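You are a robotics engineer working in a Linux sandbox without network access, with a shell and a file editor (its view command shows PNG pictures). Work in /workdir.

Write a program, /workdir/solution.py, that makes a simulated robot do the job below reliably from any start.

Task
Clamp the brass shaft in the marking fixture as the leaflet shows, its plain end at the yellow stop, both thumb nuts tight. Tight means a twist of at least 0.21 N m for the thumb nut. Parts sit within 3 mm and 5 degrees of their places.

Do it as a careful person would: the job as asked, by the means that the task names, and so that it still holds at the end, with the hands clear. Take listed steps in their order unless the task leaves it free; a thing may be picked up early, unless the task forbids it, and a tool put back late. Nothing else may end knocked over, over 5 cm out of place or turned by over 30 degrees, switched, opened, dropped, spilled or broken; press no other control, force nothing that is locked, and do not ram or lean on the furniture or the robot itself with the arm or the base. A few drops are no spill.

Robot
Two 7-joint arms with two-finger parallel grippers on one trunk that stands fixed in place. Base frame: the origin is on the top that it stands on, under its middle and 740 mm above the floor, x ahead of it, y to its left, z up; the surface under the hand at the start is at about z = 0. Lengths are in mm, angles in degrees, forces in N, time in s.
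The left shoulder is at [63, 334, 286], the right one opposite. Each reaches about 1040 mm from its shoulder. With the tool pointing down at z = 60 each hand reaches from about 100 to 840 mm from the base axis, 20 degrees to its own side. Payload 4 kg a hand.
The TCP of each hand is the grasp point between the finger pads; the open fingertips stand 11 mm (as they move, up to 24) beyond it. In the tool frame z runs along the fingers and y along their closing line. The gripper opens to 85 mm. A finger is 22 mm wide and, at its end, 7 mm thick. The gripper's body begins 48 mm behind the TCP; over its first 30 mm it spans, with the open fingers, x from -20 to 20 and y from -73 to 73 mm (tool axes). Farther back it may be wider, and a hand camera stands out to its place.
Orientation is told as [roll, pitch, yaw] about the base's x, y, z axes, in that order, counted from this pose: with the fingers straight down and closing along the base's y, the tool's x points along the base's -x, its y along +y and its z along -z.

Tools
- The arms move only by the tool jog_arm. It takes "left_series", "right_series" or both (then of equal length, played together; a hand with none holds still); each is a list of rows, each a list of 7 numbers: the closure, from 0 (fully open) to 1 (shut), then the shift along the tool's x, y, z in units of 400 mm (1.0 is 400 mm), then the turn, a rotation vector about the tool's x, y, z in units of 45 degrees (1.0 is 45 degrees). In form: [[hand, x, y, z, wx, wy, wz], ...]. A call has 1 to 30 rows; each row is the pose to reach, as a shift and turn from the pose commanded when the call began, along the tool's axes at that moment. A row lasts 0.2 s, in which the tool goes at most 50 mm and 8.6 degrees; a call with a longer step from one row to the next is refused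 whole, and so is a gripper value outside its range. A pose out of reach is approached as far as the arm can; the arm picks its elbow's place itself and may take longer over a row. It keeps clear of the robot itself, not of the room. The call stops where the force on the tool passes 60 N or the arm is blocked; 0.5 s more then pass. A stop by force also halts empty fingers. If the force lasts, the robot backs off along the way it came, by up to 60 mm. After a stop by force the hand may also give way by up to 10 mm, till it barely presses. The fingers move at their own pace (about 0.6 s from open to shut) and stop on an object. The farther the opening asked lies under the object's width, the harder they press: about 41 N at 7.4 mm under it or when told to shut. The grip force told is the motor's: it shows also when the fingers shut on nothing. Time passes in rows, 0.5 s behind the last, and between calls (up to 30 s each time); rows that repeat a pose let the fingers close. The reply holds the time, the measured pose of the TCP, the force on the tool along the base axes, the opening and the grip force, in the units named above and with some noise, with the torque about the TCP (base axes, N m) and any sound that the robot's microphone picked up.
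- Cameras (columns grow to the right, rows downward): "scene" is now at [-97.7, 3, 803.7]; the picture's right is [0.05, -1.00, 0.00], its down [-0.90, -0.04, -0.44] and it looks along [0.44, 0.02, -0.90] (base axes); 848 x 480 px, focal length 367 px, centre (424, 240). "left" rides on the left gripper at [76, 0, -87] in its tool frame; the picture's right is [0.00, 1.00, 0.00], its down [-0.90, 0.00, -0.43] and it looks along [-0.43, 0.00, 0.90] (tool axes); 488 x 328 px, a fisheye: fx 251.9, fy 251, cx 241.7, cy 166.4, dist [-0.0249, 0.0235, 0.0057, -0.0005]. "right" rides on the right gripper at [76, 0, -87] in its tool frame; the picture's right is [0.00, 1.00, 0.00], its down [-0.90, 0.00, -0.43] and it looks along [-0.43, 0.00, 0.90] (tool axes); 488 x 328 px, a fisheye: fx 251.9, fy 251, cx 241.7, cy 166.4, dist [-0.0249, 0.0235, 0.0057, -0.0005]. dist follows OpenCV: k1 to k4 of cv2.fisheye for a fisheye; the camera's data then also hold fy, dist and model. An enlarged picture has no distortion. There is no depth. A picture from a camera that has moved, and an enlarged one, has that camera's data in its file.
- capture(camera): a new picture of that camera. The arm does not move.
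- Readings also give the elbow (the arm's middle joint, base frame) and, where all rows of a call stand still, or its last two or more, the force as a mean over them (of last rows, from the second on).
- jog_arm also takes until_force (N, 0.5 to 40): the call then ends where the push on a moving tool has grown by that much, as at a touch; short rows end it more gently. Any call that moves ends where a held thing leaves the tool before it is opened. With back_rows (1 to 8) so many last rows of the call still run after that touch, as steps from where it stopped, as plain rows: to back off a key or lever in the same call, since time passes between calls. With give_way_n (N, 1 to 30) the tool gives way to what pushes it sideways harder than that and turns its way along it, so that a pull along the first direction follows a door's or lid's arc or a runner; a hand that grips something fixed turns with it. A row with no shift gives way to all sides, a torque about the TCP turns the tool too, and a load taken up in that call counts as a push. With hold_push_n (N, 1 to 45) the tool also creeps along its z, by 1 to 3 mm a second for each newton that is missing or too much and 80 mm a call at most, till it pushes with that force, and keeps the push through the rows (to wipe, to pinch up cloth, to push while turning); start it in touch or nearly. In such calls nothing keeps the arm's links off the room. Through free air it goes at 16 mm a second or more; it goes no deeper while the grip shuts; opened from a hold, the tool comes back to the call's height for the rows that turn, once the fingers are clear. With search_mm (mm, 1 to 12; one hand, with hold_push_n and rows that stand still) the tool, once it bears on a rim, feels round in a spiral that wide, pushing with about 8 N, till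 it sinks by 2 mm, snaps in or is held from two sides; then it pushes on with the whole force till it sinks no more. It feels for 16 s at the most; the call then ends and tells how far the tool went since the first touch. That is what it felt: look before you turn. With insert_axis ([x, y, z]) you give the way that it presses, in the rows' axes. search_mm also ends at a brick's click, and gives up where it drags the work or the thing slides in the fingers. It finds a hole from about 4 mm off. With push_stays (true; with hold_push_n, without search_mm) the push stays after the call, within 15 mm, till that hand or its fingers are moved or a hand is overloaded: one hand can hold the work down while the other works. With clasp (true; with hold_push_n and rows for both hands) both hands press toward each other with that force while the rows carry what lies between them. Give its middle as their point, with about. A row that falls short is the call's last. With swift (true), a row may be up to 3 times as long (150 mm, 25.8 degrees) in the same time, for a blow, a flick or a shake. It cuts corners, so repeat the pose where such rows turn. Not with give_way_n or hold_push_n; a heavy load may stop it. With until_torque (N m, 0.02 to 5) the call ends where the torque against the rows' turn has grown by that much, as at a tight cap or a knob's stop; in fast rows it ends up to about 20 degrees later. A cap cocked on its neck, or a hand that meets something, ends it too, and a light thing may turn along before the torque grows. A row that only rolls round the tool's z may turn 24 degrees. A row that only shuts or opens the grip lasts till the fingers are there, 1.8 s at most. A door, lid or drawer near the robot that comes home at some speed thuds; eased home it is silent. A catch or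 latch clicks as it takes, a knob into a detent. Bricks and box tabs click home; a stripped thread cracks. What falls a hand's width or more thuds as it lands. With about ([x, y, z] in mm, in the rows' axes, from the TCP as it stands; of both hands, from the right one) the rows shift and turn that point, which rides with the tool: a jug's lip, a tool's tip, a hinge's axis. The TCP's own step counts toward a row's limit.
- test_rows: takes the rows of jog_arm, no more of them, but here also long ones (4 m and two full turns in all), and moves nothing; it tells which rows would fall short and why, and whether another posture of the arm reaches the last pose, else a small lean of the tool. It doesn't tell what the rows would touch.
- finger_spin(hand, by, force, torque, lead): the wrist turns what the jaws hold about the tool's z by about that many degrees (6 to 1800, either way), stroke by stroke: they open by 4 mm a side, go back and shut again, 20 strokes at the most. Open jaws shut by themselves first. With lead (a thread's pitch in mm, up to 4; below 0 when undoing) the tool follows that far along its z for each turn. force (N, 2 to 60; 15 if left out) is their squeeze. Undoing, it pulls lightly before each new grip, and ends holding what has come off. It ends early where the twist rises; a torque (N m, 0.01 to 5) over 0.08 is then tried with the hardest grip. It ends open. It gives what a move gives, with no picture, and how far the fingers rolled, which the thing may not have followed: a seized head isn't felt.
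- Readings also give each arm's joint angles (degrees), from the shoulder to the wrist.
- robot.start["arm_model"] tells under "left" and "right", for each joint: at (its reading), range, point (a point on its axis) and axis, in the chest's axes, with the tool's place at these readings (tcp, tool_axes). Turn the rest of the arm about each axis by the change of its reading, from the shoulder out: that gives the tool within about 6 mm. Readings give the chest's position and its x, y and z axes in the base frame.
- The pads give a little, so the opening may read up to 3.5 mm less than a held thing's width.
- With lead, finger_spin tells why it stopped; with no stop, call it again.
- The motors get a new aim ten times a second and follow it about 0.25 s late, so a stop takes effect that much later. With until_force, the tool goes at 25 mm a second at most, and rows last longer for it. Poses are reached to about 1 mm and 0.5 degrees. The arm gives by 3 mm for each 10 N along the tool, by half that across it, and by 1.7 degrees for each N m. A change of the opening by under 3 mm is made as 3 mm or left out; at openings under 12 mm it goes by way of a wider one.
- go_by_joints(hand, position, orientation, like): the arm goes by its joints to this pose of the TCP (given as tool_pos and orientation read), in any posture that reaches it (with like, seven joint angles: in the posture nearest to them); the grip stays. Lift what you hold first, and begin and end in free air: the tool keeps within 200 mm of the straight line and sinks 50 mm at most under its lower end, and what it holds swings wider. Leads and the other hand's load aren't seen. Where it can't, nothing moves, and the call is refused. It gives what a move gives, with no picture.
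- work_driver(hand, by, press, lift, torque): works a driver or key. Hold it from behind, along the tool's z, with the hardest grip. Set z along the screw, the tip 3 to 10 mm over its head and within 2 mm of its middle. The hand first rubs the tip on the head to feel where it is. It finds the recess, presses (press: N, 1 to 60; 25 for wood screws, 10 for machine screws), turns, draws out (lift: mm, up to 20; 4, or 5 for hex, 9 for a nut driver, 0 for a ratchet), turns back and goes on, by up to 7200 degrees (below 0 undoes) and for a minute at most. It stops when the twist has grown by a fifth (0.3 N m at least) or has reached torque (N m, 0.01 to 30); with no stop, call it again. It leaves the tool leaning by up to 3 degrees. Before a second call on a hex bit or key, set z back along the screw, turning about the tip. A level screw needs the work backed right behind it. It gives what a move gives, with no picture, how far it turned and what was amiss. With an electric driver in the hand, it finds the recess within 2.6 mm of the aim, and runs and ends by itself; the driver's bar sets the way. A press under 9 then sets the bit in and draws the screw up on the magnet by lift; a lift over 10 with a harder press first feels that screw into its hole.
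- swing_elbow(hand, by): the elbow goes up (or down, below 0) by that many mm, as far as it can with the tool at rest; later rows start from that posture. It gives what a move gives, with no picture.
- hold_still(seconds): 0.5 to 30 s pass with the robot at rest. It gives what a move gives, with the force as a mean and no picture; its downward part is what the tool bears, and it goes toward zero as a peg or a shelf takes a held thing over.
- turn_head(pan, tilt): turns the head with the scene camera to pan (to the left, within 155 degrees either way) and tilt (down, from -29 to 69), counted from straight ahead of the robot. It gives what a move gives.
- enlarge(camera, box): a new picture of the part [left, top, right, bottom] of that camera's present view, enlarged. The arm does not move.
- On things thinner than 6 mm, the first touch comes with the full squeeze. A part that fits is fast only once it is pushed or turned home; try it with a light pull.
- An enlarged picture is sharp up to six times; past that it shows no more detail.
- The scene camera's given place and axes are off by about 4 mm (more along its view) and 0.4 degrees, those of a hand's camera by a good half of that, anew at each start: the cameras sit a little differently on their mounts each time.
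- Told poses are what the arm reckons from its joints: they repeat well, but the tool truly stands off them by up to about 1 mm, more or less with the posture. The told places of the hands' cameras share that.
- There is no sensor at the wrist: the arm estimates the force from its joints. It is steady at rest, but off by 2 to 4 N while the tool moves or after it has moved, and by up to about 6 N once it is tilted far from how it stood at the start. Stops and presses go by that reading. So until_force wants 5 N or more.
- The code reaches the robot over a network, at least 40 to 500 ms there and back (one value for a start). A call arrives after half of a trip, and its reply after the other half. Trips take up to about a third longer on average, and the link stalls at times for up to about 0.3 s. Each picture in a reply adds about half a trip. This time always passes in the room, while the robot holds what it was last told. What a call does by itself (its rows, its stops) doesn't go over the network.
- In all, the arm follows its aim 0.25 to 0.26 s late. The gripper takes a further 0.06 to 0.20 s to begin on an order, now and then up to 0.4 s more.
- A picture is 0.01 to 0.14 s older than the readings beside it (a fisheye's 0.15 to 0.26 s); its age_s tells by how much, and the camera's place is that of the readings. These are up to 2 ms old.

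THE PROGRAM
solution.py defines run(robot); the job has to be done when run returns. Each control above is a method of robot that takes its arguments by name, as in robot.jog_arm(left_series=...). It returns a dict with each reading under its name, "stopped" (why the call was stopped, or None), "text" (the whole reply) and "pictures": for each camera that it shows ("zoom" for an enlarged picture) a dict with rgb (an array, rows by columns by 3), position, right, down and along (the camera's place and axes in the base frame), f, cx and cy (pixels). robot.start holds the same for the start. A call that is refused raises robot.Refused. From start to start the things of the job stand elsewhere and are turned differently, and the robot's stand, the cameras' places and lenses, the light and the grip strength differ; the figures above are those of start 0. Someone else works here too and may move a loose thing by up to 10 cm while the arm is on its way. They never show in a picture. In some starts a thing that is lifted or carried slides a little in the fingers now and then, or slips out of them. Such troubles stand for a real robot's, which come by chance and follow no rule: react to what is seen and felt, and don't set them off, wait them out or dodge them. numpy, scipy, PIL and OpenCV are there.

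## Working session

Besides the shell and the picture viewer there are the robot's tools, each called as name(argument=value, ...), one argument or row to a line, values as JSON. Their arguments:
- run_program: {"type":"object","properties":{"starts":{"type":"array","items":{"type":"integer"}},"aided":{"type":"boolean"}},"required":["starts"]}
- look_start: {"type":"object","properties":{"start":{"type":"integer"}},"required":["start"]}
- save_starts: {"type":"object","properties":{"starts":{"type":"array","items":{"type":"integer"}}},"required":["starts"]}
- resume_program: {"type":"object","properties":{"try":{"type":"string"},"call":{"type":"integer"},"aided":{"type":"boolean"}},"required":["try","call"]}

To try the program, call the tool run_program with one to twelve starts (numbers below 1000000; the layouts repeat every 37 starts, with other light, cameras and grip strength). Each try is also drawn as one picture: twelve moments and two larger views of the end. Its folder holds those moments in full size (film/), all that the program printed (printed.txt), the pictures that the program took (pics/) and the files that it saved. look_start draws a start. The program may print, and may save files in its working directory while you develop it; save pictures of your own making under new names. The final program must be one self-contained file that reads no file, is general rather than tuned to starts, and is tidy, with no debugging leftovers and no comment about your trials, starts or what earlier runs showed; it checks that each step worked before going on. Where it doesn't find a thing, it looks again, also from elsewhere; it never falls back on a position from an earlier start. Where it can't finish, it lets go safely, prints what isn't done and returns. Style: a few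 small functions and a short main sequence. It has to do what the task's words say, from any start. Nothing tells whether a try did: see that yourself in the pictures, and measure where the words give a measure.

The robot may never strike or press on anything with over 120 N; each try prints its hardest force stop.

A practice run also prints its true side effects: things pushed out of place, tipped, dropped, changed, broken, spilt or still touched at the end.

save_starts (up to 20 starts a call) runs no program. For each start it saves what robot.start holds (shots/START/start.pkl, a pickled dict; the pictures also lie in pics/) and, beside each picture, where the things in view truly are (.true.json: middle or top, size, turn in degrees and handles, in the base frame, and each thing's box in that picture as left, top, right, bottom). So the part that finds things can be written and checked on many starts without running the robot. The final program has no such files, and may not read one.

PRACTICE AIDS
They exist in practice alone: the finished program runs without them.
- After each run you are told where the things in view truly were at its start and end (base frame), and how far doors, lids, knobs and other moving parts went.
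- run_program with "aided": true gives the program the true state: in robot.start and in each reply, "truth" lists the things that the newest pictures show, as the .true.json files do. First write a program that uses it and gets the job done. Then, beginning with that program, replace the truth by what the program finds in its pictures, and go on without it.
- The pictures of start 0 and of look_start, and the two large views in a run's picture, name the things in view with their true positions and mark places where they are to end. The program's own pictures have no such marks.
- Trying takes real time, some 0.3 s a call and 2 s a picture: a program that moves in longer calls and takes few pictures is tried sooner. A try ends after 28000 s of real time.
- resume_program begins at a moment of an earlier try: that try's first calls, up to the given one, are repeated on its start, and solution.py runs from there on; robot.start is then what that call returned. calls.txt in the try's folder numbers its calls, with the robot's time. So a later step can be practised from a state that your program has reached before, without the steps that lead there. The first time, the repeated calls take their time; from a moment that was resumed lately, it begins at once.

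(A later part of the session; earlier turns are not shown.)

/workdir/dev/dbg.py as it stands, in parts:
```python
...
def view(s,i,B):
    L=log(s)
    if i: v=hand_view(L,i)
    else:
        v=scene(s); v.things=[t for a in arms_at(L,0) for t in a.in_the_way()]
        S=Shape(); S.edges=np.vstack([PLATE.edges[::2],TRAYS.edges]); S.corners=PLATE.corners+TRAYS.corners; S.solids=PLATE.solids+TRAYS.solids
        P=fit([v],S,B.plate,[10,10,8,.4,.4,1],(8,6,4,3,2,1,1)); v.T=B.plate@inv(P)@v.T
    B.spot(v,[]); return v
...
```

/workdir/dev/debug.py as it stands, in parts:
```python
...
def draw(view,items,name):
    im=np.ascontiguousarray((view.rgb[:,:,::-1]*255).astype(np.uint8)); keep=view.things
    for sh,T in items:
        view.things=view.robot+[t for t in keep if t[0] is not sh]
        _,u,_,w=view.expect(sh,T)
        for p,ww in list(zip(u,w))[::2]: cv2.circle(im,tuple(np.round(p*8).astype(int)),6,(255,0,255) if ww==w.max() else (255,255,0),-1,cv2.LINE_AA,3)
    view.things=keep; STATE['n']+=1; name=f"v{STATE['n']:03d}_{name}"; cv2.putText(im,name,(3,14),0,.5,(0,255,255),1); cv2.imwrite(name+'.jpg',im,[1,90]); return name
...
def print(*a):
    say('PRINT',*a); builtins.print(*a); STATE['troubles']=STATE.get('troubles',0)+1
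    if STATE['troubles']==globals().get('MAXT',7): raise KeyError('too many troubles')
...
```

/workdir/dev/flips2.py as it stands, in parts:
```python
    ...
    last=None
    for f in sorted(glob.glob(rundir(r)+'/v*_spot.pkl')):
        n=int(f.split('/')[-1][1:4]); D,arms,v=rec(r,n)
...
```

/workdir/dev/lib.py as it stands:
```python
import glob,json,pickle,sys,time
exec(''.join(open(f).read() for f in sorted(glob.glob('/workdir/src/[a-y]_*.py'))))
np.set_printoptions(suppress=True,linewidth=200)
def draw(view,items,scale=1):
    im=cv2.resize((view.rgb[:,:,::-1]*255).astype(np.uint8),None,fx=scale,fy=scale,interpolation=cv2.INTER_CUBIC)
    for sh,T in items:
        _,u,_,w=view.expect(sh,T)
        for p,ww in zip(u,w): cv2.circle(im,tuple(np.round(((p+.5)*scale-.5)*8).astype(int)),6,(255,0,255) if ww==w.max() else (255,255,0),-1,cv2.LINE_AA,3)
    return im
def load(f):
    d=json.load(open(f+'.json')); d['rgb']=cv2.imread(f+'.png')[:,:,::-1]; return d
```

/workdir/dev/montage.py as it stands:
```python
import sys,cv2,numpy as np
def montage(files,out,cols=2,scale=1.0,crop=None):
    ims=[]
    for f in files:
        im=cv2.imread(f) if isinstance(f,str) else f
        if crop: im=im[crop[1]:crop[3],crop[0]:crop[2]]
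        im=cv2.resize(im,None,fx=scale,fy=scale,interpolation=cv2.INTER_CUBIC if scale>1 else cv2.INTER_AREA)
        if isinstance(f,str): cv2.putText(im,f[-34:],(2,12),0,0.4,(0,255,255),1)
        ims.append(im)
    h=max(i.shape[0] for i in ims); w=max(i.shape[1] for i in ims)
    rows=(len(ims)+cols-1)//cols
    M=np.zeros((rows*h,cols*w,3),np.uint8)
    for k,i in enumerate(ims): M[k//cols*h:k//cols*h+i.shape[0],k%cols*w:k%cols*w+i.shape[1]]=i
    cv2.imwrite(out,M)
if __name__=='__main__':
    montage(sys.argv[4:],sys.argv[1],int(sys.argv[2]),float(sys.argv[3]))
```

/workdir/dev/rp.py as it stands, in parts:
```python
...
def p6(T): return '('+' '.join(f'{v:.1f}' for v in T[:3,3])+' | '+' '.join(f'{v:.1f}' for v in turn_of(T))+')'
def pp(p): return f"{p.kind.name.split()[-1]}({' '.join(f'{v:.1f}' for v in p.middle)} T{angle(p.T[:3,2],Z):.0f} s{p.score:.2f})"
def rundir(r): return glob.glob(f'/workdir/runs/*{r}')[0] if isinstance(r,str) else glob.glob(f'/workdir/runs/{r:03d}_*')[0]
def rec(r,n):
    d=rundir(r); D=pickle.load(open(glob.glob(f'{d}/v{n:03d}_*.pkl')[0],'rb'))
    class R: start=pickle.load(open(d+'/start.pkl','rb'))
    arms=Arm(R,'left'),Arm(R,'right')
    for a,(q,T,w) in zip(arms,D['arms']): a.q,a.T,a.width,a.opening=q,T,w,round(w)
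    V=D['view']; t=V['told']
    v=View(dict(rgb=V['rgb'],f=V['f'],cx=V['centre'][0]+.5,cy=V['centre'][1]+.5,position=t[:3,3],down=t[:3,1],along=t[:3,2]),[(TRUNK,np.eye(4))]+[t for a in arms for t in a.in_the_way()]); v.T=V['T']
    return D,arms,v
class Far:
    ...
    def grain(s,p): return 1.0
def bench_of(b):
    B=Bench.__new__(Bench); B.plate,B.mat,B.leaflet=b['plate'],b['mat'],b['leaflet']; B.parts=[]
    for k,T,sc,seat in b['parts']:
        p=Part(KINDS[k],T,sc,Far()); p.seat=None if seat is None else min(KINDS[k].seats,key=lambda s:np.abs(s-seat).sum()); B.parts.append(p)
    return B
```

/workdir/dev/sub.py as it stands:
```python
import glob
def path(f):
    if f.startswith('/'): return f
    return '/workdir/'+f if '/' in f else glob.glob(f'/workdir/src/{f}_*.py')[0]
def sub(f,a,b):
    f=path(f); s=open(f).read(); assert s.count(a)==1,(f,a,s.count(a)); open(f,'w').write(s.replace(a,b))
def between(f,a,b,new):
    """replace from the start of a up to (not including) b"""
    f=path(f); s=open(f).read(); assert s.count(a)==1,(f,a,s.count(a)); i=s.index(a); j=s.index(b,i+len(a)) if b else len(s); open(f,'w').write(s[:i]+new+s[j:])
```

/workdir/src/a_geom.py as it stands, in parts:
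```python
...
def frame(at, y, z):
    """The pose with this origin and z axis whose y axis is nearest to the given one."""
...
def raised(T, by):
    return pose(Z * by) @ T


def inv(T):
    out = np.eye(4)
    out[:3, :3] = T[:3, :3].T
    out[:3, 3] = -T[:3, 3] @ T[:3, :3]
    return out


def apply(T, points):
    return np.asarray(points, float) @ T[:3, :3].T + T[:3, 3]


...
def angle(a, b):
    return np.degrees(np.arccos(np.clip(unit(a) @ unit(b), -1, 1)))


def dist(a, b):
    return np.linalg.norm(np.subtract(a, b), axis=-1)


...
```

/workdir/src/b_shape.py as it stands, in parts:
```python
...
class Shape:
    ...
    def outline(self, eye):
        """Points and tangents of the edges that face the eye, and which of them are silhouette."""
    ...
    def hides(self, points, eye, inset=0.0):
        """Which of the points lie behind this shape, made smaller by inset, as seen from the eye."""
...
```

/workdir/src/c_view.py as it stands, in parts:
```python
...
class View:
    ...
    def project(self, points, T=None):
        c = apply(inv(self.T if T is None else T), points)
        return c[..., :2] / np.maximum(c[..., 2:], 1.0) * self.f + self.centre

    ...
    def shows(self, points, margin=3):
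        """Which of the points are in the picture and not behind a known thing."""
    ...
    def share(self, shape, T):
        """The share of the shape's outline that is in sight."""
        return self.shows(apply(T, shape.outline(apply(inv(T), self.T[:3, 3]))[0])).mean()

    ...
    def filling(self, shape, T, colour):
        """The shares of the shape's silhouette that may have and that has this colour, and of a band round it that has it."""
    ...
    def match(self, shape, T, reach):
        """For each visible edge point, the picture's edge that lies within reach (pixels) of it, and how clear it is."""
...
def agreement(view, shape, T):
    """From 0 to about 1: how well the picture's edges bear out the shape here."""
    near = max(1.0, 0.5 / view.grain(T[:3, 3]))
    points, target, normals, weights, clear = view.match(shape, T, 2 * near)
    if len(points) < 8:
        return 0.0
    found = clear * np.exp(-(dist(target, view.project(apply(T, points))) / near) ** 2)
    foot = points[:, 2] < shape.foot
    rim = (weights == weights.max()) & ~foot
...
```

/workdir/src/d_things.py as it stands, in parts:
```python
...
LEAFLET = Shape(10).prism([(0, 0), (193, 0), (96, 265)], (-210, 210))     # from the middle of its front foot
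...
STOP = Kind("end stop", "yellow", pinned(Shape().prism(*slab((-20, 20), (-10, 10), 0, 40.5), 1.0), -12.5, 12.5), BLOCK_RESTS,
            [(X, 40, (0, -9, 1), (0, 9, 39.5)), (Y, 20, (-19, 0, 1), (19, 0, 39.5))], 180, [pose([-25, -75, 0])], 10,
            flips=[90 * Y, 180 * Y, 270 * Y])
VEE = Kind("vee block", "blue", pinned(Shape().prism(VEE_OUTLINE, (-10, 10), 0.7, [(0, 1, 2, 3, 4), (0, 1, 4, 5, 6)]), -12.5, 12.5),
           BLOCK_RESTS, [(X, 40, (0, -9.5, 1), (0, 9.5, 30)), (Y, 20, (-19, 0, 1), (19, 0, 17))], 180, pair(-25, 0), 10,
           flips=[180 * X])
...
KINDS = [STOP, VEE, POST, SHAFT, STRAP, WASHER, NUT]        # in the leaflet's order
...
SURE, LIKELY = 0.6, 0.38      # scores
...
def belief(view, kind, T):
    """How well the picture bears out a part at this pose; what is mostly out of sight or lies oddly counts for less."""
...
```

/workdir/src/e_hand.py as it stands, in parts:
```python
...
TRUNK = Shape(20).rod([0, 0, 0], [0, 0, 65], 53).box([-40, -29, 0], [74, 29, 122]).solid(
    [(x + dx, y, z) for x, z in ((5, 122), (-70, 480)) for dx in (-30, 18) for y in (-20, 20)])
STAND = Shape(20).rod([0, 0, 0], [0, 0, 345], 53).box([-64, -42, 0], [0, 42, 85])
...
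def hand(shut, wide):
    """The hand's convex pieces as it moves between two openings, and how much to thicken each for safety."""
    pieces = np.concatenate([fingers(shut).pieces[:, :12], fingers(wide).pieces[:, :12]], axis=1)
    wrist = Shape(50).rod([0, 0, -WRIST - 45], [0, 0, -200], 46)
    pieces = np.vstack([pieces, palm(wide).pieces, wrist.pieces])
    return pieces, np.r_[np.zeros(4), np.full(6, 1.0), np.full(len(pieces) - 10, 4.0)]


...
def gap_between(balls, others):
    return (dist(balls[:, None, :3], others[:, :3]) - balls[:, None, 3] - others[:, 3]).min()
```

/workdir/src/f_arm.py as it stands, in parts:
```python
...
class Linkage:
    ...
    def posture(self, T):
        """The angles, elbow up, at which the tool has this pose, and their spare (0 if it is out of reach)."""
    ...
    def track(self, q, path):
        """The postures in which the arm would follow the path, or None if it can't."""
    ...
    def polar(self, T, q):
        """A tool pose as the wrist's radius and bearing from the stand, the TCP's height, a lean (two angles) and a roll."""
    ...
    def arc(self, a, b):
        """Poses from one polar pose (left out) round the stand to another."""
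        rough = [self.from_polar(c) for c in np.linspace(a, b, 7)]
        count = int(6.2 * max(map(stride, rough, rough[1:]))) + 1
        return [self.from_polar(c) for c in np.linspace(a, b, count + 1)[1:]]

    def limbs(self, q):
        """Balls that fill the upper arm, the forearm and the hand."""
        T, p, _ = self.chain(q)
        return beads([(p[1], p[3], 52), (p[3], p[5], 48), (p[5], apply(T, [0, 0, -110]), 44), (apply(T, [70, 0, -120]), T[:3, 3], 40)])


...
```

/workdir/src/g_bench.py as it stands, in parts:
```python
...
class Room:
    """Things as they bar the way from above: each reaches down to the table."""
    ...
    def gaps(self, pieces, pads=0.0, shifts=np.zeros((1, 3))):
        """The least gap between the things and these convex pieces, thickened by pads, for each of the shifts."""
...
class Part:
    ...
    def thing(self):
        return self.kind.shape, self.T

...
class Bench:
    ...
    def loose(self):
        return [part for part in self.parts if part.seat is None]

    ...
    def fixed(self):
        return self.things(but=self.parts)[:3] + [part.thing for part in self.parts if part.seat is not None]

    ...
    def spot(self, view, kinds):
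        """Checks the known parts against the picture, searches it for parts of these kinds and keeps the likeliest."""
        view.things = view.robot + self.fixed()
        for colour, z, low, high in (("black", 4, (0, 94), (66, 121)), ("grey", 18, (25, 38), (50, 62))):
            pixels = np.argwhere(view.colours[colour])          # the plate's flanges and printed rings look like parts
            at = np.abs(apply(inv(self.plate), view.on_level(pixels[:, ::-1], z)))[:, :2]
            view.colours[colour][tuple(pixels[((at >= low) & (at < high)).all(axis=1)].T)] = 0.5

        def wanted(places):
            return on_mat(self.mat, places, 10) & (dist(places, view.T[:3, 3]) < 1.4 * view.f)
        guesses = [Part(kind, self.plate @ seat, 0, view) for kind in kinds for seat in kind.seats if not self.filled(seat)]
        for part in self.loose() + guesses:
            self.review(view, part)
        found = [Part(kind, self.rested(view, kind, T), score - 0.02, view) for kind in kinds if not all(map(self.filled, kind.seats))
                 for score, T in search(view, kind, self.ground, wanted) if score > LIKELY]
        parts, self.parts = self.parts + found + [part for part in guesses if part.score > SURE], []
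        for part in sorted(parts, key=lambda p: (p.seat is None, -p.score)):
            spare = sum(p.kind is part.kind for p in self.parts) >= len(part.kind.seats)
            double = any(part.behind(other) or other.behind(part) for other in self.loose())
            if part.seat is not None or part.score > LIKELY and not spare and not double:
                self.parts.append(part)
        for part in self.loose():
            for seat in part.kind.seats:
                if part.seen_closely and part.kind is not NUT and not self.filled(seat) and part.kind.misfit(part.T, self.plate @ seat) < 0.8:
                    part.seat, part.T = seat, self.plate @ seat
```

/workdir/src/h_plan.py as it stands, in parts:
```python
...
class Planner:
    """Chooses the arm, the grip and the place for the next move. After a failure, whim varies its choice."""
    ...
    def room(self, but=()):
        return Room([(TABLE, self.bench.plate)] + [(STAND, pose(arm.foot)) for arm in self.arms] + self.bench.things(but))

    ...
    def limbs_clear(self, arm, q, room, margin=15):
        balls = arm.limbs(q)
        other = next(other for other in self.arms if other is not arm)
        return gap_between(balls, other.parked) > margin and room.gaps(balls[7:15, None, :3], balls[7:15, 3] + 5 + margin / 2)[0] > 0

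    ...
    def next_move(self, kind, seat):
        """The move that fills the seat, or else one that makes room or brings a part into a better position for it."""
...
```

```bash
cd /workdir/dev; cat > r1.py <<'E'
from rp import *
np.set_printoptions(precision=1)
def why(P,arm,goal,held=None):
    room,(pieces,pads)=P.room([held.part] if held else ()),hand(arm.opening,arm.opening)
    if held:
        load = apply(inv(held.grasp), held.part.kind.shape.pieces)
        pieces, pads = np.vstack([pieces, load]), np.r_[pads, np.zeros(len(load))]
    ends = (arm.T, arm.q), (goal, arm.posture(goal)[0])
    a, b = (arm.polar(*end) for end in ends); print(a.round(),b.round(),arm.q,arm.posture(goal))
    def margin(*tools): return min(10, *(dist(T[:2, 3], end[:2, 3]) / 6 - 1 for T in tools for end in (arm.T, goal)))
    upright = [arm.polar(frame(T[:3, 3], T[:3, 1], -Z), q) for T, q in ends]
    for (n,vias), height in itertools.product(enumerate([[], upright] + [[[r, c[1], 0, 0, 0, c[5]] for c in (a, b)] for r in (340, 270)]),(0, 210, 330)):
        stops = [a, *(np.r_[c[:2], max(c[2], height, min(a[2], b[2])), c[3:]] for c in (a, *vias, b)), b]
        legs=[arm.arc(*two) for two in itertools.pairwise(stops)]
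        path,across=sum(legs,[]),slice(len(legs[0])-1,1-len(legs[-1]) or None)
        g=[room.gaps(np.hstack([apply(A, pieces), apply(B, pieces)]) - 6 * Z, pads + margin(A, B))[0] for A, B in itertools.pairwise(path[across])]
        post=arm.track(arm.q,path); other=[o for o in P.arms if o is not arm][0]
        k=next((k for k in range(1,len(path)+1) if not arm.track(arm.q,path[:k])),None) if not post else None
        print(n,height,'gap',round(min(g),1),np.argmin(g),len(g),path[across][np.argmin(g)][:3,3].round(),'track',bool(post),(k,len(path),(arm.track(arm.q,path[:k-1]) or [0])[-1]) if k else '',post and [(i,round(gap_between(arm.limbs(q),other.parked)),round(room.gaps(arm.limbs(q)[7:15,None,:3],arm.limbs(q)[7:15,3]+2.5)[0])) for i,q in enumerate(post[across]) if not P.limbs_clear(arm,q,room,-5)][:4])
def state(r,n):
    D,arms,v=rec(r,n); B=bench_of(D.get('after') or D['before']); return D,B,arms,Planner(B,arms)
E
./py - <<'E'
from r1 import *
D,B,arms,P=state('026_start25',8)
m=P.next_move(STOP,STOP.seats[0]); print(pp(m.part),m.arm.side,m.cost, p6(arms[0].T))
why(P,m.arm,raised(m.start@m.grasp,110))
why(P,arms[0],arms[0].parking)
print('=====')
D,B,arms,P=state('026_start29',21)
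m=P.next_move(VEE,VEE.seats[1]); print(pp(m.part),m.arm.side,m.cost, p6(arms[0].T),p6(arms[1].T),p6(m.start@m.grasp))
for a in arms: why(P,a,a.parking)
m.arm.T=m.arm.parking; m.arm.q=m.arm.posture(m.arm.parking)[0]; m.arm.opening=56
why(P,m.arm,raised(m.start@m.grasp,110))
E
```

```text
post(288.4 -281.0 45.3 T0 s0.83) left 3.172506829055906 (129.6 -122.9 110.2 | 116.7 67.9 -67.6)
[299. -47. 110. -57. -18. 108.] [670. -73. 166.   7.   3. -62.] [  29.1   49.6  -24.4  134.    68.8  -43.  -171.6] (array([73.5, 58.2,  3.2, 38. ,  4. , 87.2, 62.9]), np.float64(1.0731741983605574))
0 0 gap 20.0 0 30 [ 130. -123.  110.] track False (1, 31, 0) None
0 210 gap 20.0 0 30 [ 130. -123.  210.] track False (1, 34, 0) None
0 330 gap 20.0 0 30 [ 130. -123.  330.] track False (1, 39, 0) None
1 0 gap 20.0 0 40 [ 130. -123.  110.] track False (1, 41, 0) None
1 210 gap 20.0 0 40 [ 130. -123.  210.] track False (1, 44, 0) None
1 330 gap 20.0 0 40 [ 130. -123.  330.] track False (1, 49, 0) None
2 0 gap 20.0 0 45 [ 130. -123.  110.] track False (1, 46, 0) None
2 210 gap 20.0 0 45 [ 130. -123.  210.] track False (1, 49, 0) None
2 330 gap 20.0 0 45 [ 130. -123.  330.] track False (1, 54, 0) None
3 0 gap 20.0 0 47 [ 130. -123.  110.] track False (1, 48, 0) None
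3 210 gap 20.0 0 47 [ 130. -123.  210.] track False (1, 51, 0) None
3 330 gap 20.0 0 47 [ 130. -123.  330.] track False (1, 56, 0) None
[299. -47. 110. -57. -18. 108.] [250.  66. 330.  -0.   0.  -0.] [  29.1   49.6  -24.4  134.    68.8  -43.  -171.6] (array([-66.9,  -7.9,  -0.5, 109.5,  -0.1,  78.4,   0.4]), np.float64(3.6242643796540013))
0 0 gap 20.0 0 25 [ 130. -123.  110.] track False (1, 26, 0) None
0 210 gap 20.0 0 25 [ 130. -123.  210.] track False (1, 28, 0) None
0 330 gap 20.0 0 24 [ 130. -123.  330.] track False (1, 30, 0) None
1 0 gap 20.0 0 40 [ 130. -123.  110.] track False (1, 41, 0) None
1 210 gap 20.0 0 39 [ 130. -123.  210.] track False (1, 42, 0) None
1 330 gap 20.0 0 39 [ 130. -123.  330.] track False (1, 45, 0) None
2 0 gap 20.0 0 32 [ 130. -123.  110.] track False (1, 33, 0) None
2 210 gap 20.0 0 30 [ 130. -123.  210.] track False (1, 33, 0) None
2 330 gap 20.0 0 29 [ 130. -123.  330.] track False (1, 35, 0) None
3 0 gap 20.0 0 29 [ 130. -123.  110.] track False (1, 30, 0) None
3 210 gap 20.0 0 26 [ 130. -123.  210.] track False (1, 29, 0) None
3 330 gap 20.0 0 24 [ 130. -123.  330.] track False (1, 30, 0) None
=====
block(265.5 -178.5 29.4 T90 s0.84) left 11.363100955726742 (162.4 558.9 328.9 | 150.9 98.0 -0.5) (163.1 -557.8 330.9 | 151.0 -97.5 0.1) (264.5 -196.0 58.8 | -106.8 113.3 28.6)
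[252.  66. 329.   0.   0.   0.] [250.  66. 330.  -0.   0.  -0.] [-63.4  -7.6   2.2 109.5   0.4  78.5  -0.4] (array([-66.9,  -7.9,  -0.5, 109.5,  -0.1,  78.4,   0.4]), np.float64(3.6234535489695956))
0 0 gap 20.0 0 2 [162. 559. 329.] track True  []
0 210 gap 20.0 0 2 [162. 559. 329.] track True  []
0 330 gap 20.0 0 2 [162. 559. 330.] track True  []
1 0 gap 20.0 0 4 [162. 559. 329.] track True  []
1 210 gap 20.0 0 4 [162. 559. 329.] track True  []
1 330 gap 20.0 0 4 [162. 559. 330.] track True  []
2 0 gap 20.0 0 8 [162. 559. 329.] track True  []
2 210 gap 20.0 0 8 [162. 559. 329.] track True  []
2 330 gap 20.0 0 8 [162. 559. 330.] track True  []
3 0 gap 20.0 0 4 [162. 559. 329.] track True  []
3 210 gap 20.0 0 4 [162. 559. 329.] track True  []
3 330 gap 20.0 0 4 [162. 559. 330.] track True  []
[249. -65. 331.  -0.  -0.  -0.] [250. -66. 330.  -0.   0.  -0.] [-43.6  -9.1  18.4 109.9   3.1  78.5  -4.5] (array([-66.9,  -7.9,  -0.5, 109.5,  -0.1,  78.4,   0.4]), np.float64(3.6236439323371563))
0 0 gap 20.0 0 2 [ 163. -558.  331.] track True  []
0 210 gap 20.0 0 2 [ 163. -558.  331.] track True  []
0 330 gap 20.0 0 2 [ 163. -558.  331.] track True  []
1 0 gap 20.0 0 4 [ 163. -558.  331.] track True  []
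1 210 gap 20.0 0 4 [ 163. -558.  331.] track True  []
1 330 gap 20.0 0 4 [ 163. -558.  331.] track True  []
2 0 gap 20.0 0 8 [ 163. -558.  331.] track True  []
2 210 gap 20.0 0 8 [ 163. -558.  331.] track True  []
2 330 gap 20.0 0 8 [ 163. -558.  331.] track True  []
3 0 gap 20.0 0 4 [ 163. -558.  331.] track True  []
3 210 gap 20.0 0 4 [ 163. -558.  331.] track True  []
3 330 gap 20.0 0 4 [ 163. -558.  331.] track True  []
[250.  66. 330.  -0.   0.  -0.] [708. -74. 169.  10.  28. -19.] [-66.9  -7.9  -0.5 109.5  -0.1  78.4   0.4] (array([ 74.6,  69.2,   5. ,  20.4,   6.8, 118.4,  23.5]), np.float64(-0.231026801867813))
0 0 gap 11.8 22 33 [477. 129. 219.] track False (32, 34, array([ 55.9,  64.7, -37.7,  35.3,  37.8, 114.1,   7.5])) None
0 210 gap 20.0 0 33 [162. 558. 330.] track False (30, 34, array([ 45.1,  57.9, -38.5,  41.6,  34.9, 113.6,   4.5])) None
0 330 gap 20.0 0 33 [162. 558. 330.] track False (25, 37, array([ 20. ,  43.5, -38.3,  49.1,  27.7, 115.3,   1.2])) None
1 0 gap 20.0 0 38 [162. 558. 330.] track False (38, 39, array([ 63.6,  64.7, -37.6,  35.4,  37. , 109.9,   9.5])) None
1 210 gap 20.0 0 38 [162. 558. 330.] track False (37, 39, array([ 60. ,  58.3, -40.9,  41.4,  35.7, 106.1,   8. ])) None
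1 330 gap 20.0 0 38 [162. 558. 330.] track False (35, 42, array([ 55.8,  47.5, -46.7,  39.8,  33.7, 107.2,   9.4])) None
2 0 gap 20.0 0 34 [162. 558. 330.] track False (34, 35, array([ 60.7,  59.6, -38.9,  49.3,  35.1, 104.7,   3.8])) None
2 210 gap 20.0 0 33 [162. 558. 330.] track False (33, 34, array([ 61.1,  58.2, -41.2,  44.8,  36.2, 110.5,   4.8])) None
2 330 gap 20.0 0 32 [162. 558. 330.] track False (30, 36, array([ 48.7,  39.2, -54.7,  62.6,  30.6, 106.9,  -1.8])) None
3 0 gap 20.0 0 35 [162. 558. 330.] track False (35, 36, array([ 61.1,  60.9, -39.6,  47.1,  36.3, 106.9,   4.1])) None
3 210 gap 20.0 0 34 [162. 558. 330.] track False (34, 35, array([ 61.4,  59.7, -42.7,  42.5,  38.1, 112.9,   5.1])) None
3 330 gap 20.0 0 32 [162. 558. 330.] track False (25, 36, array([ -3.7, -11.3, -63. , 105.7, -10.2,  79.6,  36.4])) None
```

```bash
cd /workdir; dev/lg 026_start14 'held thing' 46 190; echo ....; dev/lg 026_start14 'close squarely' 3 200;  grep -v '^ ' runs/026_start14/log.txt | grep -B12 'no way' | cut -c1-200
```

```text
c60 jog_arm stopped: stopped in row 29 (left hand): the held thing left the tool; the commanded pose is now the measured one | heard: thud [279.3, -278.5, 90.1] [161.7, -558.7, 329.5]
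c60 PRINT Trying again: the left arm did not arrive (stopped in row 29 (left hand): the held thing left the tool; the commanded pose is now the measured one).
c74 v007_spot stop(215.1 -317.9 6.9 T85 s0.95)
c76 v008_spot 
c78 v009_spot nut(199.5 -526.8 6.5 T0 s0.83) nut(291.5 -607.2 6.6 T0 s0.79)
c78 plan stop(215.1 -317.9 6.9 T85 s0.95) ASIDE right w40 c4.3 L33/53 TRUE[-0.1 -5.1 5.1]T83
c83 v010_spot washer(251.9 -385.2 12.6 T0 s0.96) strap(148.4 -323.3 6.5 T0 s0.88) stop(213.6 -323.8 9.1 T83 s0.86) nut(199.8 -526.4 6.6 T0 s0.81) washer(250.0 -418.9 7.6 T0 s0.73)
c83 plan stop(213.6 -323.8 9.1 T83 s0.86) ASIDE right w40 c3.2 L31/53 TRUE[1.4 0.8 2.9]T83
c86 v011_spot strap(149.2 -322.2 6.5 T0 s1.01)
c86 plan stop(213.6 -323.8 9.1 T83 s0.86) ASIDE right w40 c3.2 L31/53 TRUE[1.4 0.8 2.9]T83
c89 v012_spot washer(253.1 -382.6 15.3 T0 s1.03) strap(148.5 -323.1 6.5 T0 s0.88) stop(213.6 -323.6 9.1 T83 s0.88) nut(199.9 -525.7 6.6 T0 s0.84) washer(250.1 -418.7 7.6 T0 s0.76)
c89 plan stop(213.6 -323.6 9.1 T83 s0.88) ASIDE right w40 c3.2 L31/53 TRUE[1.4 0.6 2.9]T83
c92 v013_spot strap(149.1 -322.4 6.5 T0 s1.02)
c92 plan stop(213.6 -323.6 9.1 T83 s0.88) ASIDE right w40 c3.2 L31/53 TRUE[1.4 0.6 2.9]T83
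c95 v014_spot washer(253.4 -381.9 16.0 T0 s1.06) strap(148.4 -323.3 6.5 T0 s0.88) stop(213.4 -323.6 8.9 T83 s0.87) nut(199.8 -525.9 6.6 T0 s0.83) washer(249.9 -418.8 7.6 T0 s0.79)
c95 plan stop(213.4 -323.6 8.9 T83 s0.87) ASIDE right w40 c3.2 L31/53 TRUE[1.6 0.6 3.1]T83
c98 v015_spot strap(148.9 -322.7 6.5 T0 s1.03)
c98 plan stop(213.4 -323.6 8.9 T83 s0.87) ASIDE right w40 c3.2 L31/53 TRUE[1.6 0.6 3.1]T83
c101 v016_spot washer(253.6 -381.9 16.1 T0 s0.99) strap(146.7 -324.0 4.6 T0 s0.88) stop(215.0 -322.7 10.8 T83 s0.87) nut(200.1 -526.1 6.6 T0 s0.83) washer(250.3 -418.8 7.6 T0 s0.78)
c101 plan stop(215.0 -322.7 10.8 T83 s0.87) ASIDE right w40 c3.0 L31/53 TRUE[ 0. -0.3 1.2]T83
c105 v017_spot strap(149.3 -322.2 6.5 T0 s0.99)
c105 plan stop(215.0 -322.7 10.8 T83 s0.87) ASIDE right w40 c2.9 L31/53 TRUE[ 0. -0.3 1.2]T83
c108 v018_spot washer(253.5 -382.0 15.9 T0 s0.96) stop(213.3 -323.7 8.9 T83 s0.86) nut(199.7 -525.9 6.6 T0 s0.84) washer(249.8 -418.9 7.5 T0 s0.79)
c108 plan stop(213.3 -323.7 8.9 T83 s0.86) ASIDE right w40 c3.4 L31/53 TRUE[1.7 0.7 3.1]T83
c111 v019_spot strap(148.8 -322.5 6.5 T0 s0.93)
c111 plan stop(213.3 -323.7 8.9 T83 s0.86) ASIDE right w40 c3.4 L31/53 TRUE[1.7 0.7 3.1]T83
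c114 v020_spot washer(253.4 -381.7 16.3 T0 s1.07) nut(199.6 -526.1 6.6 T0 s0.91) strap(148.1 -323.2 6.5 T0 s0.88) stop(214.4 -322.7 10.8 T83 s0.88) washer(249.7 -419.0 7.6 T0 s0.80)
c114 plan stop(214.4 -322.7 10.8 T83 s0.88) ASIDE right w40 c3.0 L31/53 TRUE[ 0.6 -0.3 1.2]T83
c117 v021_spot strap(149.0 -322.4 6.5 T0 s0.98)
c117 PRINT Trying again: the end stop could not be made out.
c123 go_by_joints stopped: None | [161.4, 558.0, 330.2] [163.0, -558.8, 331.2]
c131 v022_spot stop(215.2 -317.8 6.9 T85 s0.95)
c133 v023_spot 
c135 v024_spot nut(291.4 -607.4 6.6 T0 s0.81)
c135 plan stop(215.2 -317.8 6.9 T85 s0.95) ASIDE right w40 c3.2 L25/60 TRUE[-0.2 -5.2 5.1]T83
c140 v025_spot washer(253.6 -381.5 16.5 T0 s1.01) stop(213.6 -323.5 9.0 T83 s0.88) strap(148.4 -323.1 6.5 T0 s0.85) nut(199.7 -526.0 6.6 T0 s0.83) washer(250.1 -418.7 7.6 T0 s0.79)
c140 plan stop(213.6 -323.5 9.0 T83 s0.88) ASIDE right w40 c2.2 L31/53 TRUE[1.4 0.5 3. ]T83
c143 v026_spot strap(149.1 -322.4 6.5 T0 s1.03)
c143 plan stop(213.6 -323.5 9.0 T83 s0.88) ASIDE right w40 c2.1 L31/53 TRUE[1.4 0.5 3. ]T83
c146 v027_spot washer(253.4 -381.9 15.9 T0 s1.04) stop(213.5 -323.5 9.0 T83 s0.88) strap(148.5 -323.0 6.5 T0 s0.87) nut(199.9 -525.6 6.6 T0 s0.86) washer(249.9 -418.7 7.6 T0 s0.77)
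c146 plan stop(213.5 -323.5 9.0 T83 s0.88) ASIDE right w40 c2.1 L31/53 TRUE[1.5 0.5 3. ]T83
c149 v028_spot strap(149.0 -322.6 6.5 T0 s1.03)
c149 plan stop(213.5 -323.5 9.0 T83 s0.88) ASIDE right w40 c2.1 L31/53 TRUE[1.5 0.5 3. ]T83
c152 v029_spot washer(253.4 -381.7 15.9 T0 s1.05) stop(213.4 -323.4 9.0 T83 s0.87) nut(199.8 -525.5 6.6 T0 s0.86) strap(148.4 -322.9 6.5 T0 s0.86) washer(249.9 -418.5 7.6 T0 s0.82)
c152 plan stop(213.4 -323.4 9.0 T83 s0.87) ASIDE right w40 c2.1 L31/53 TRUE[1.6 0.4 3. ]T83
c155 v030_spot strap(148.6 -322.7 6.5 T0 s1.02)
c155 plan stop(213.4 -323.4 9.0 T83 s0.87) ASIDE right w40 c2.1 L31/53 TRUE[1.6 0.4 3. ]T83
....
c567 PRINT Trying again: the fingers did not close squarely on the strap.
c571 plan strap(150.3 -321.3 6.3 T0 s0.95) ASIDE right w22 c7.9 L53/53 TRUE[ -7.3 -85.7 1.7]T0
c579 v118_spot strap(141.4 -408.1 6.0 T0 s0.93) washer(340.3 -491.3 11.9 T29 s0.75)
c579 plan strap(141.4 -408.1 6.0 T0 s0.93) ASIDE right w22 c7.7 L37/38 TRUE[1.6 1.1 2. ]T0
[1595s c695] settle 0 [-0.   0.  -0.3] 0.4
[1602s c697] touch left 5.8 moved [-0.1  0.1 -5.2] dF [ 0.1 -1.2  0.7]
[1603s c698]   grip 28 -> 14 w 22.0 moved [ 0.  -0.1  0.4] dF [-0.7  0.2 -0.9]
[1606s c701] v141_hold slip (-0.0 0.4 0.3 | -0.1 -0.0 -0.0) a1.13 w22.0 plate (0.0 0.0 0.0 | 0.0 0.0 0.0) washer(249.9 -419.3 51.1 T0 s0.97) seat right w22 c0.7 L15/15 TRUE[0.1 0.3 1.9]T0
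[1606s c701] took w 22.0
[1611s c704] v142_hold slip (-0.1 0.2 -0.6 | 0.1 -0.1 0.0) a1.04 w22.0 plate (-0.0 1.1 0.2 | 0.0 0.0 -0.2) washer(308.2 -155.7 130.1 T0 s0.97) seat right w22 c0.7 L15/15 TRUE[-0.2 -0.3  1.9]T0
[1615s c707] v143_hold slip (-0.4 0.4 0.9 | -0.0 -0.0 -0.0) a1.08 w22.0 plate (0.3 -0.9 0.1 | 0.0 0.0 0.2) washer(308.9 -153.4 100.2 T0 s0.97) seat right w22 c0.8 L15/15 TRUE[ 0.1 -0.6  1.8]T0
[1618s c710] settle 3 [-0.3 -0.  -0.3] 0.2
[1621s c711] touch left 0.5 moved [  0.1  -0.1 -18.7] dF [ 0.  -0.6 -1.1]
[1625s c715] v144_spot washer(309.0 -155.0 77.9 T0 s0.91) lack []
[1625s c715] confirm washer(309.0 -155.0 77.9 T0 s0.91) SEATED  TRUE[ 1.  -0.   1.1]T0
[1625s c715] FILL thumb nut
[1625s c715] PRINT Trying again: no way was found to bring the thumb nut to its place.
[1625s c715] Traceback (most recent call last):
<run_path>.Trouble: no way was found to bring the thumb nut to its place
```

```bash
cd /workdir; dev/py dev/montage.py /tmp/a.png 3 0.9 runs/026_start14/v010*.jpg runs/026_start14/v011*.jpg runs/026_start14/v021*.jpg; cd dev; ./py - <<'E'
from r1 import *
D,arms,v=rec('026_start14',11); B=bench_of(D['before']); v.things=v.robot+B.fixed()
p=[p for p in B.parts if p.kind is STOP][0]
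print(v.share(STOP.shape,p.T), [ (len(s.corners), s.hides(apply(inv(T),[p.middle]),apply(inv(T),v.T[:3,3]))) for s,T in v.things])
for r,n in (('026_start14',144),('026_start1',88)):
    D,B,arms,P=state(r,n); print(*map(pp,B.loose())); print([ (t['centre'],t['tilt']) for t in D['truth'] if 'nut' in t['name']], p6(B.plate))
E
```

```text
0.43333333333333335 [(3, array([False])), (2, array([False])), (2, array([False])), (11, array([False])), (4, array([False])), (2, array([False])), (2, array([False])), (11, array([False])), (4, array([False])), (3, array([False])), (1, array([False])), (4, array([ True]))]
nut(474.9 -252.8 14.9 T90 s1.15) nut(479.1 -230.1 14.9 T90 s1.12)
[([201.0, -526.0, 8.0], 0), ([293.0, -606.0, 8.0], 0)] (304.3 -205.0 16.9 | -0.0 0.0 -0.2)
nut(100.8 348.0 14.4 T90 s0.81)
[([309.0, -255.0, 88.0], 0), ([222.0, -549.0, 11.0], 29)] (303.1 -204.0 19.2 | 0.0 0.0 0.2)
```

View /tmp/a.png

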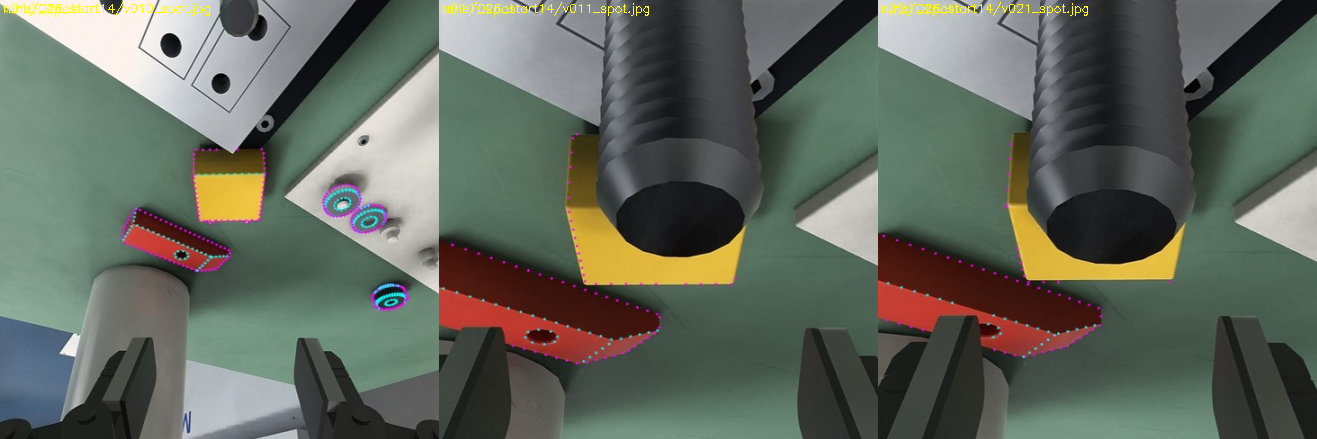

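```bash
cd /workdir; grep -n -E 'nut\(4[67]' runs/026_start14/log.txt | head -3 | cut -c1-250; grep -n -E 'nut\(10[0-9].[0-9] 34' runs/026_start1/log.txt | head -3 | cut -c1-250; cat > dev/false.py <<'E'
from rp import *
# parts that were taken into the bench from a view but are nowhere near a true one
import re
tiles=[]
for r in sys.argv[1:]:
    seen=[]
    for f in sorted(glob.glob(rundir(r)+'/v*_spot.pkl')):
        n=int(f.split('/')[-1][1:4]); D=pickle.load(open(f,'rb'))
        for k,T,sc,seat in D['after']['parts']:
            kind=KINDS[k]; mid=apply(T,kind.shape.middle)
            if seat is not None or any(np.allclose(T,b[1]) for b in D['before']['parts']): continue
            seen+= [(t['name'],t['centre']) for t in D['truth']]
            if any(kind.name.split()[-1] in nm and dist(c,mid)<20 for nm,c in seen): continue
            _,arms,v=rec(r,n); B=bench_of(D['after']); v.things=v.robot+B.fixed()
            pts,target,nr,w,clear=v.match(kind.shape,T,2)
            print(r[-2:],n,kind.name,mid.round(),f'T{angle(T[:3,2],Z):.0f} s{sc:.2f} now{belief(v,kind,T):.2f} d{dist(v.T[:3,3],mid):.0f} a{agreement(v,kind.shape,T):.2f} share{v.share(kind.shape,T):.2f}',np.round(v.filling(kind.shape,T,kind.colour),2))
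            c=(v.project(mid)*2).astype(int); h=int(50/v.grain(mid))*2
            im=cv2.copyMakeBorder(draw(v,[(kind.shape,T)],2),h,h,h,h,0); c=np.clip(c,0,None); t=cv2.resize(im[c[1]:c[1]+2*h,c[0]:c[0]+2*h],(240,240)); cv2.putText(t,f'{r[-2:]} {n} {sc:.2f}',(3,14),0,.5,(0,255,255),1); tiles.append(t)
tiles=tiles[:32]
while len(tiles)%8: tiles.append(np.zeros((240,240,3),np.uint8))
cv2.imwrite('/tmp/a.png',np.vstack([np.hstack(tiles[i:i+8]) for i in range(0,len(tiles),8)]))
E
cd dev; ./py false.py 026_start14 026_start1 026_start3 026_start21 026_start29 026_start25
```

```text
206:[1038s c413] v088_spot nut(474.9 -252.8 14.9 T90 s1.15) nut(479.1 -230.1 14.9 T90 s1.12) post(411.3 -208.0 27.6 T0 s0.88) lack []
8:[94s c35] v002_spot nut(100.8 348.0 14.4 T90 s0.81) lack ['strap', 'thumb nut']
14 1 thumb nut [ 312. -253.   31.] T90 s0.74 now0.69 d903 a0.64 share0.81 [0.91 0.19 0.02]
14 1 thumb nut [ 314. -152.   31.] T90 s0.59 now0.61 d882 a0.55 share0.80 [0.93 0.26 0.06]
14 2 thumb nut [102. 347.  13.] T90 s0.74 now0.77 d501 a1.29 share0.44 [1.   0.27 0.08]
14 88 thumb nut [ 475. -253.   15.] T90 s1.15 now0.84 d223 a0.90 share0.70 [0.7  0.1  0.04]
14 88 thumb nut [ 479. -230.   15.] T90 s1.12 now0.84 d226 a0.90 share0.70 [0.73 0.22 0.04]
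14 118 washer [ 340. -491.   12.] T29 s0.75 now0.75 d379 a0.80 share1.00 [1.   1.   0.61]
t1 2 thumb nut [101. 348.  14.] T90 s0.81 now0.77 d501 a1.69 share0.35 [1.   0.19 0.05]
t1 89 thumb nut [ 328. -144.   33.] T90 s0.41 now0.43 d896 a0.23 share0.59 [1.   0.27 0.  ]
t1 90 thumb nut [100. 353.  15.] T90 s0.56 now0.61 d498 a0.73 share0.51 [1.   0.15 0.05]
21 11 thumb nut [443.  52.  14.] T90 s0.75 now0.62 d273 a1.25 share0.51 [0.34 0.14 0.  ]
21 22 washer [ 286. -365.   14.] T26 s0.40 now0.42 d488 a0.44 share1.00 [1. 1. 1.]
21 23 washer [ 211. -402.   14.] T29 s0.63 now0.65 d271 a0.69 share1.00 [1.   1.   0.64]
21 53 washer [ 285. -366.   14.] T27 s0.43 now0.45 d488 a0.48 share1.00 [1. 1. 1.]
21 54 washer [ 228. -401.   15.] T29 s0.62 now0.69 d264 a0.73 share1.00 [1.   1.   0.59]
21 78 thumb nut [ 443. -144.   14.] T90 s0.83 now0.59 d214 a0.67 share0.61 [0.76 0.1  0.  ]
21 92 thumb nut [ 443. -233.   15.] T90 s0.84 now0.75 d249 a0.89 share0.53 [0.67 0.16 0.  ]
21 113 thumb nut [ 307. -397.   20.] T90 s1.22 now0.04 d235 a0.59 share0.50 [0.4  0.04 0.01]
21 115 thumb nut [ 114. -345.   10.] T25 s0.57 now0.58 d353 a0.51 share0.84 [1.   0.27 0.06]
29 2 thumb nut [ 90. 366.  11.] T24 s0.61 now0.65 d496 a0.74 share0.52 [0.92 0.11 0.03]
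29 2 thumb nut [102. 345.  11.] T25 s0.40 now0.42 d505 a0.60 share0.41 [1.   0.24 0.08]
29 10 thumb nut [334. -80.  28.] T31 s0.85 now0.76 d372 a0.83 share0.93 [0.95 0.48 0.08]
29 10 thumb nut [364. -80.  28.] T30 s0.77 now0.70 d365 a0.76 share1.00 [0.95 0.4  0.11]
29 20 thumb nut [ 96. 365.  12.] T26 s0.62 now0.61 d494 a0.65 share0.61 [0.94 0.13 0.03]
29 20 thumb nut [108. 338.  15.] T90 s0.57 now0.58 d504 a0.53 share0.59 [1.   0.27 0.05]
29 29 thumb nut [109. 339.  15.] T90 s0.70 now0.73 d503 a0.73 share0.63 [1.   0.21 0.04]
25 2 thumb nut [101. 348.  14.] T90 s0.60 now0.60 d497 a0.80 share0.48 [1.   0.17 0.06]
```

View /tmp/a.png

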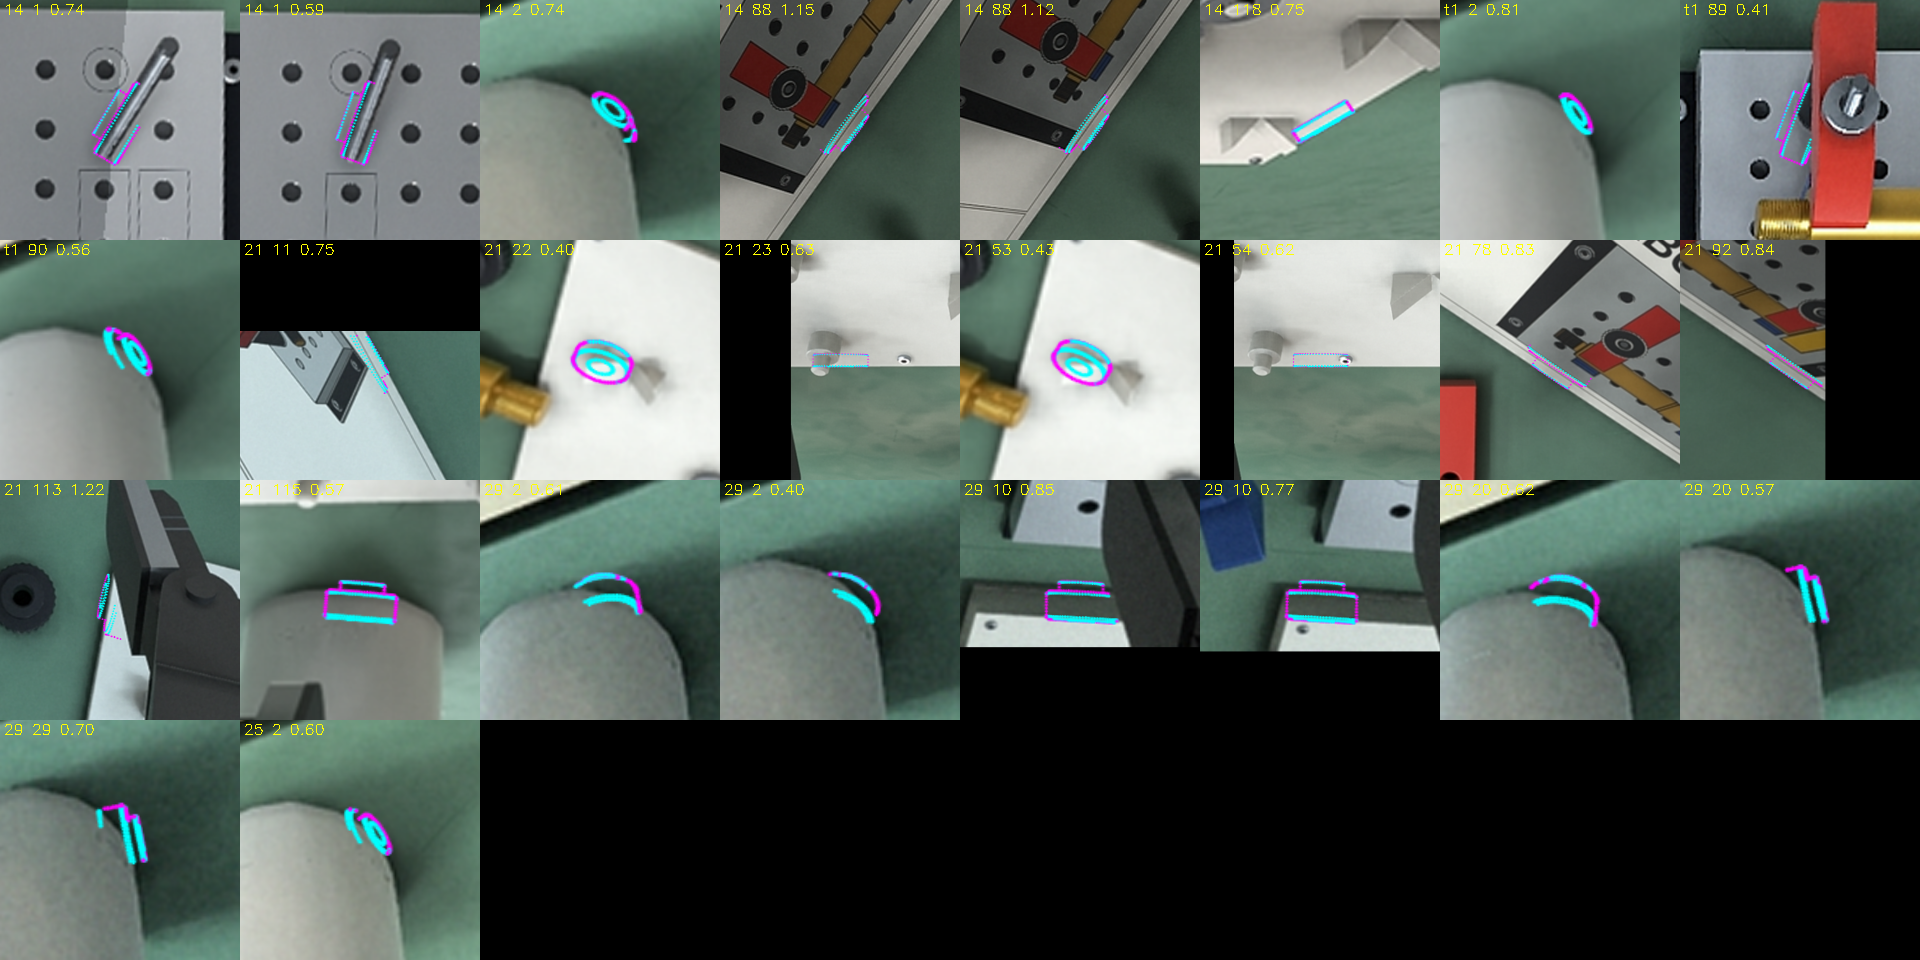

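```bash
cd /workdir; dev/py - <<'E'
from sub import *
sub('c',"""    hints = np.where(foot, 0.8 * (np.minimum(found, 0.7) - 0.16), 0.4 * (found - 0.25))
    return (found[rim].sum() + hints[~rim].sum()) / max(rim.sum(), 0.4 * np.sum(~foot), 8)
""","""    hint = 0.6 * (np.minimum(found[foot], 0.6) - 0.16).sum() / max(foot.sum(), 50)
    return (found[rim].sum() + 0.4 * (found[~rim & ~foot] - 0.25).sum()) / max(rim.sum(), 0.4 * np.sum(~foot), 8) + hint
""")
sub('c','''        """The share of the shape's outline that is in sight."""
        return self.shows(apply(T, shape.outline(apply(inv(T), self.T[:3, 3]))[0])).mean()''','''        """The share of the outline of the shape's body that is in sight."""
        points = shape.outline(apply(inv(T), self.T[:3, 3]))[0]
        return self.shows(apply(T, points[points[:, 2] >= shape.foot])).mean()''')
sub('g',"""        parts, self.parts = self.parts + found + [part for part in guesses if part.score > SURE], []
        for part in sorted(parts, key=lambda p: (p.seat is None, -p.score)):
            spare = sum(p.kind is part.kind for p in self.parts) >= len(part.kind.seats)
""","""        walls = Room([thing for thing in view.things if thing[0] in (TRUNK, STAND, LEAFLET)])
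        found = [part for part in found if walls.gaps(apply(part.T, part.kind.shape.pieces), -4.0)[0] > 0]
        parts, self.parts = self.parts + found + [part for part in guesses if part.score > SURE], []
        for part in sorted(parts, key=lambda p: (p.seat is None, -p.score)):
            rivals = [p for p in self.parts if p.kind is part.kind and (p.seat is not None or p.score > part.score + 0.15 or part.score < SURE)]
            spare = len(rivals) >= len(part.kind.seats) + part.seen_closely * (part.score > SURE) * any(p.seat is None for p in rivals)
""")
E
grep -n "rivals" src/g_bench.py
```

```text
151:            rivals = [p for p in self.parts if p.kind is part.kind and (p.seat is not None or p.score > part.score + 0.15 or part.score < SURE)]
152:            spare = len(rivals) >= len(part.kind.seats) + part.seen_closely * (part.score > SURE) * any(p.seat is None for p in rivals)
```

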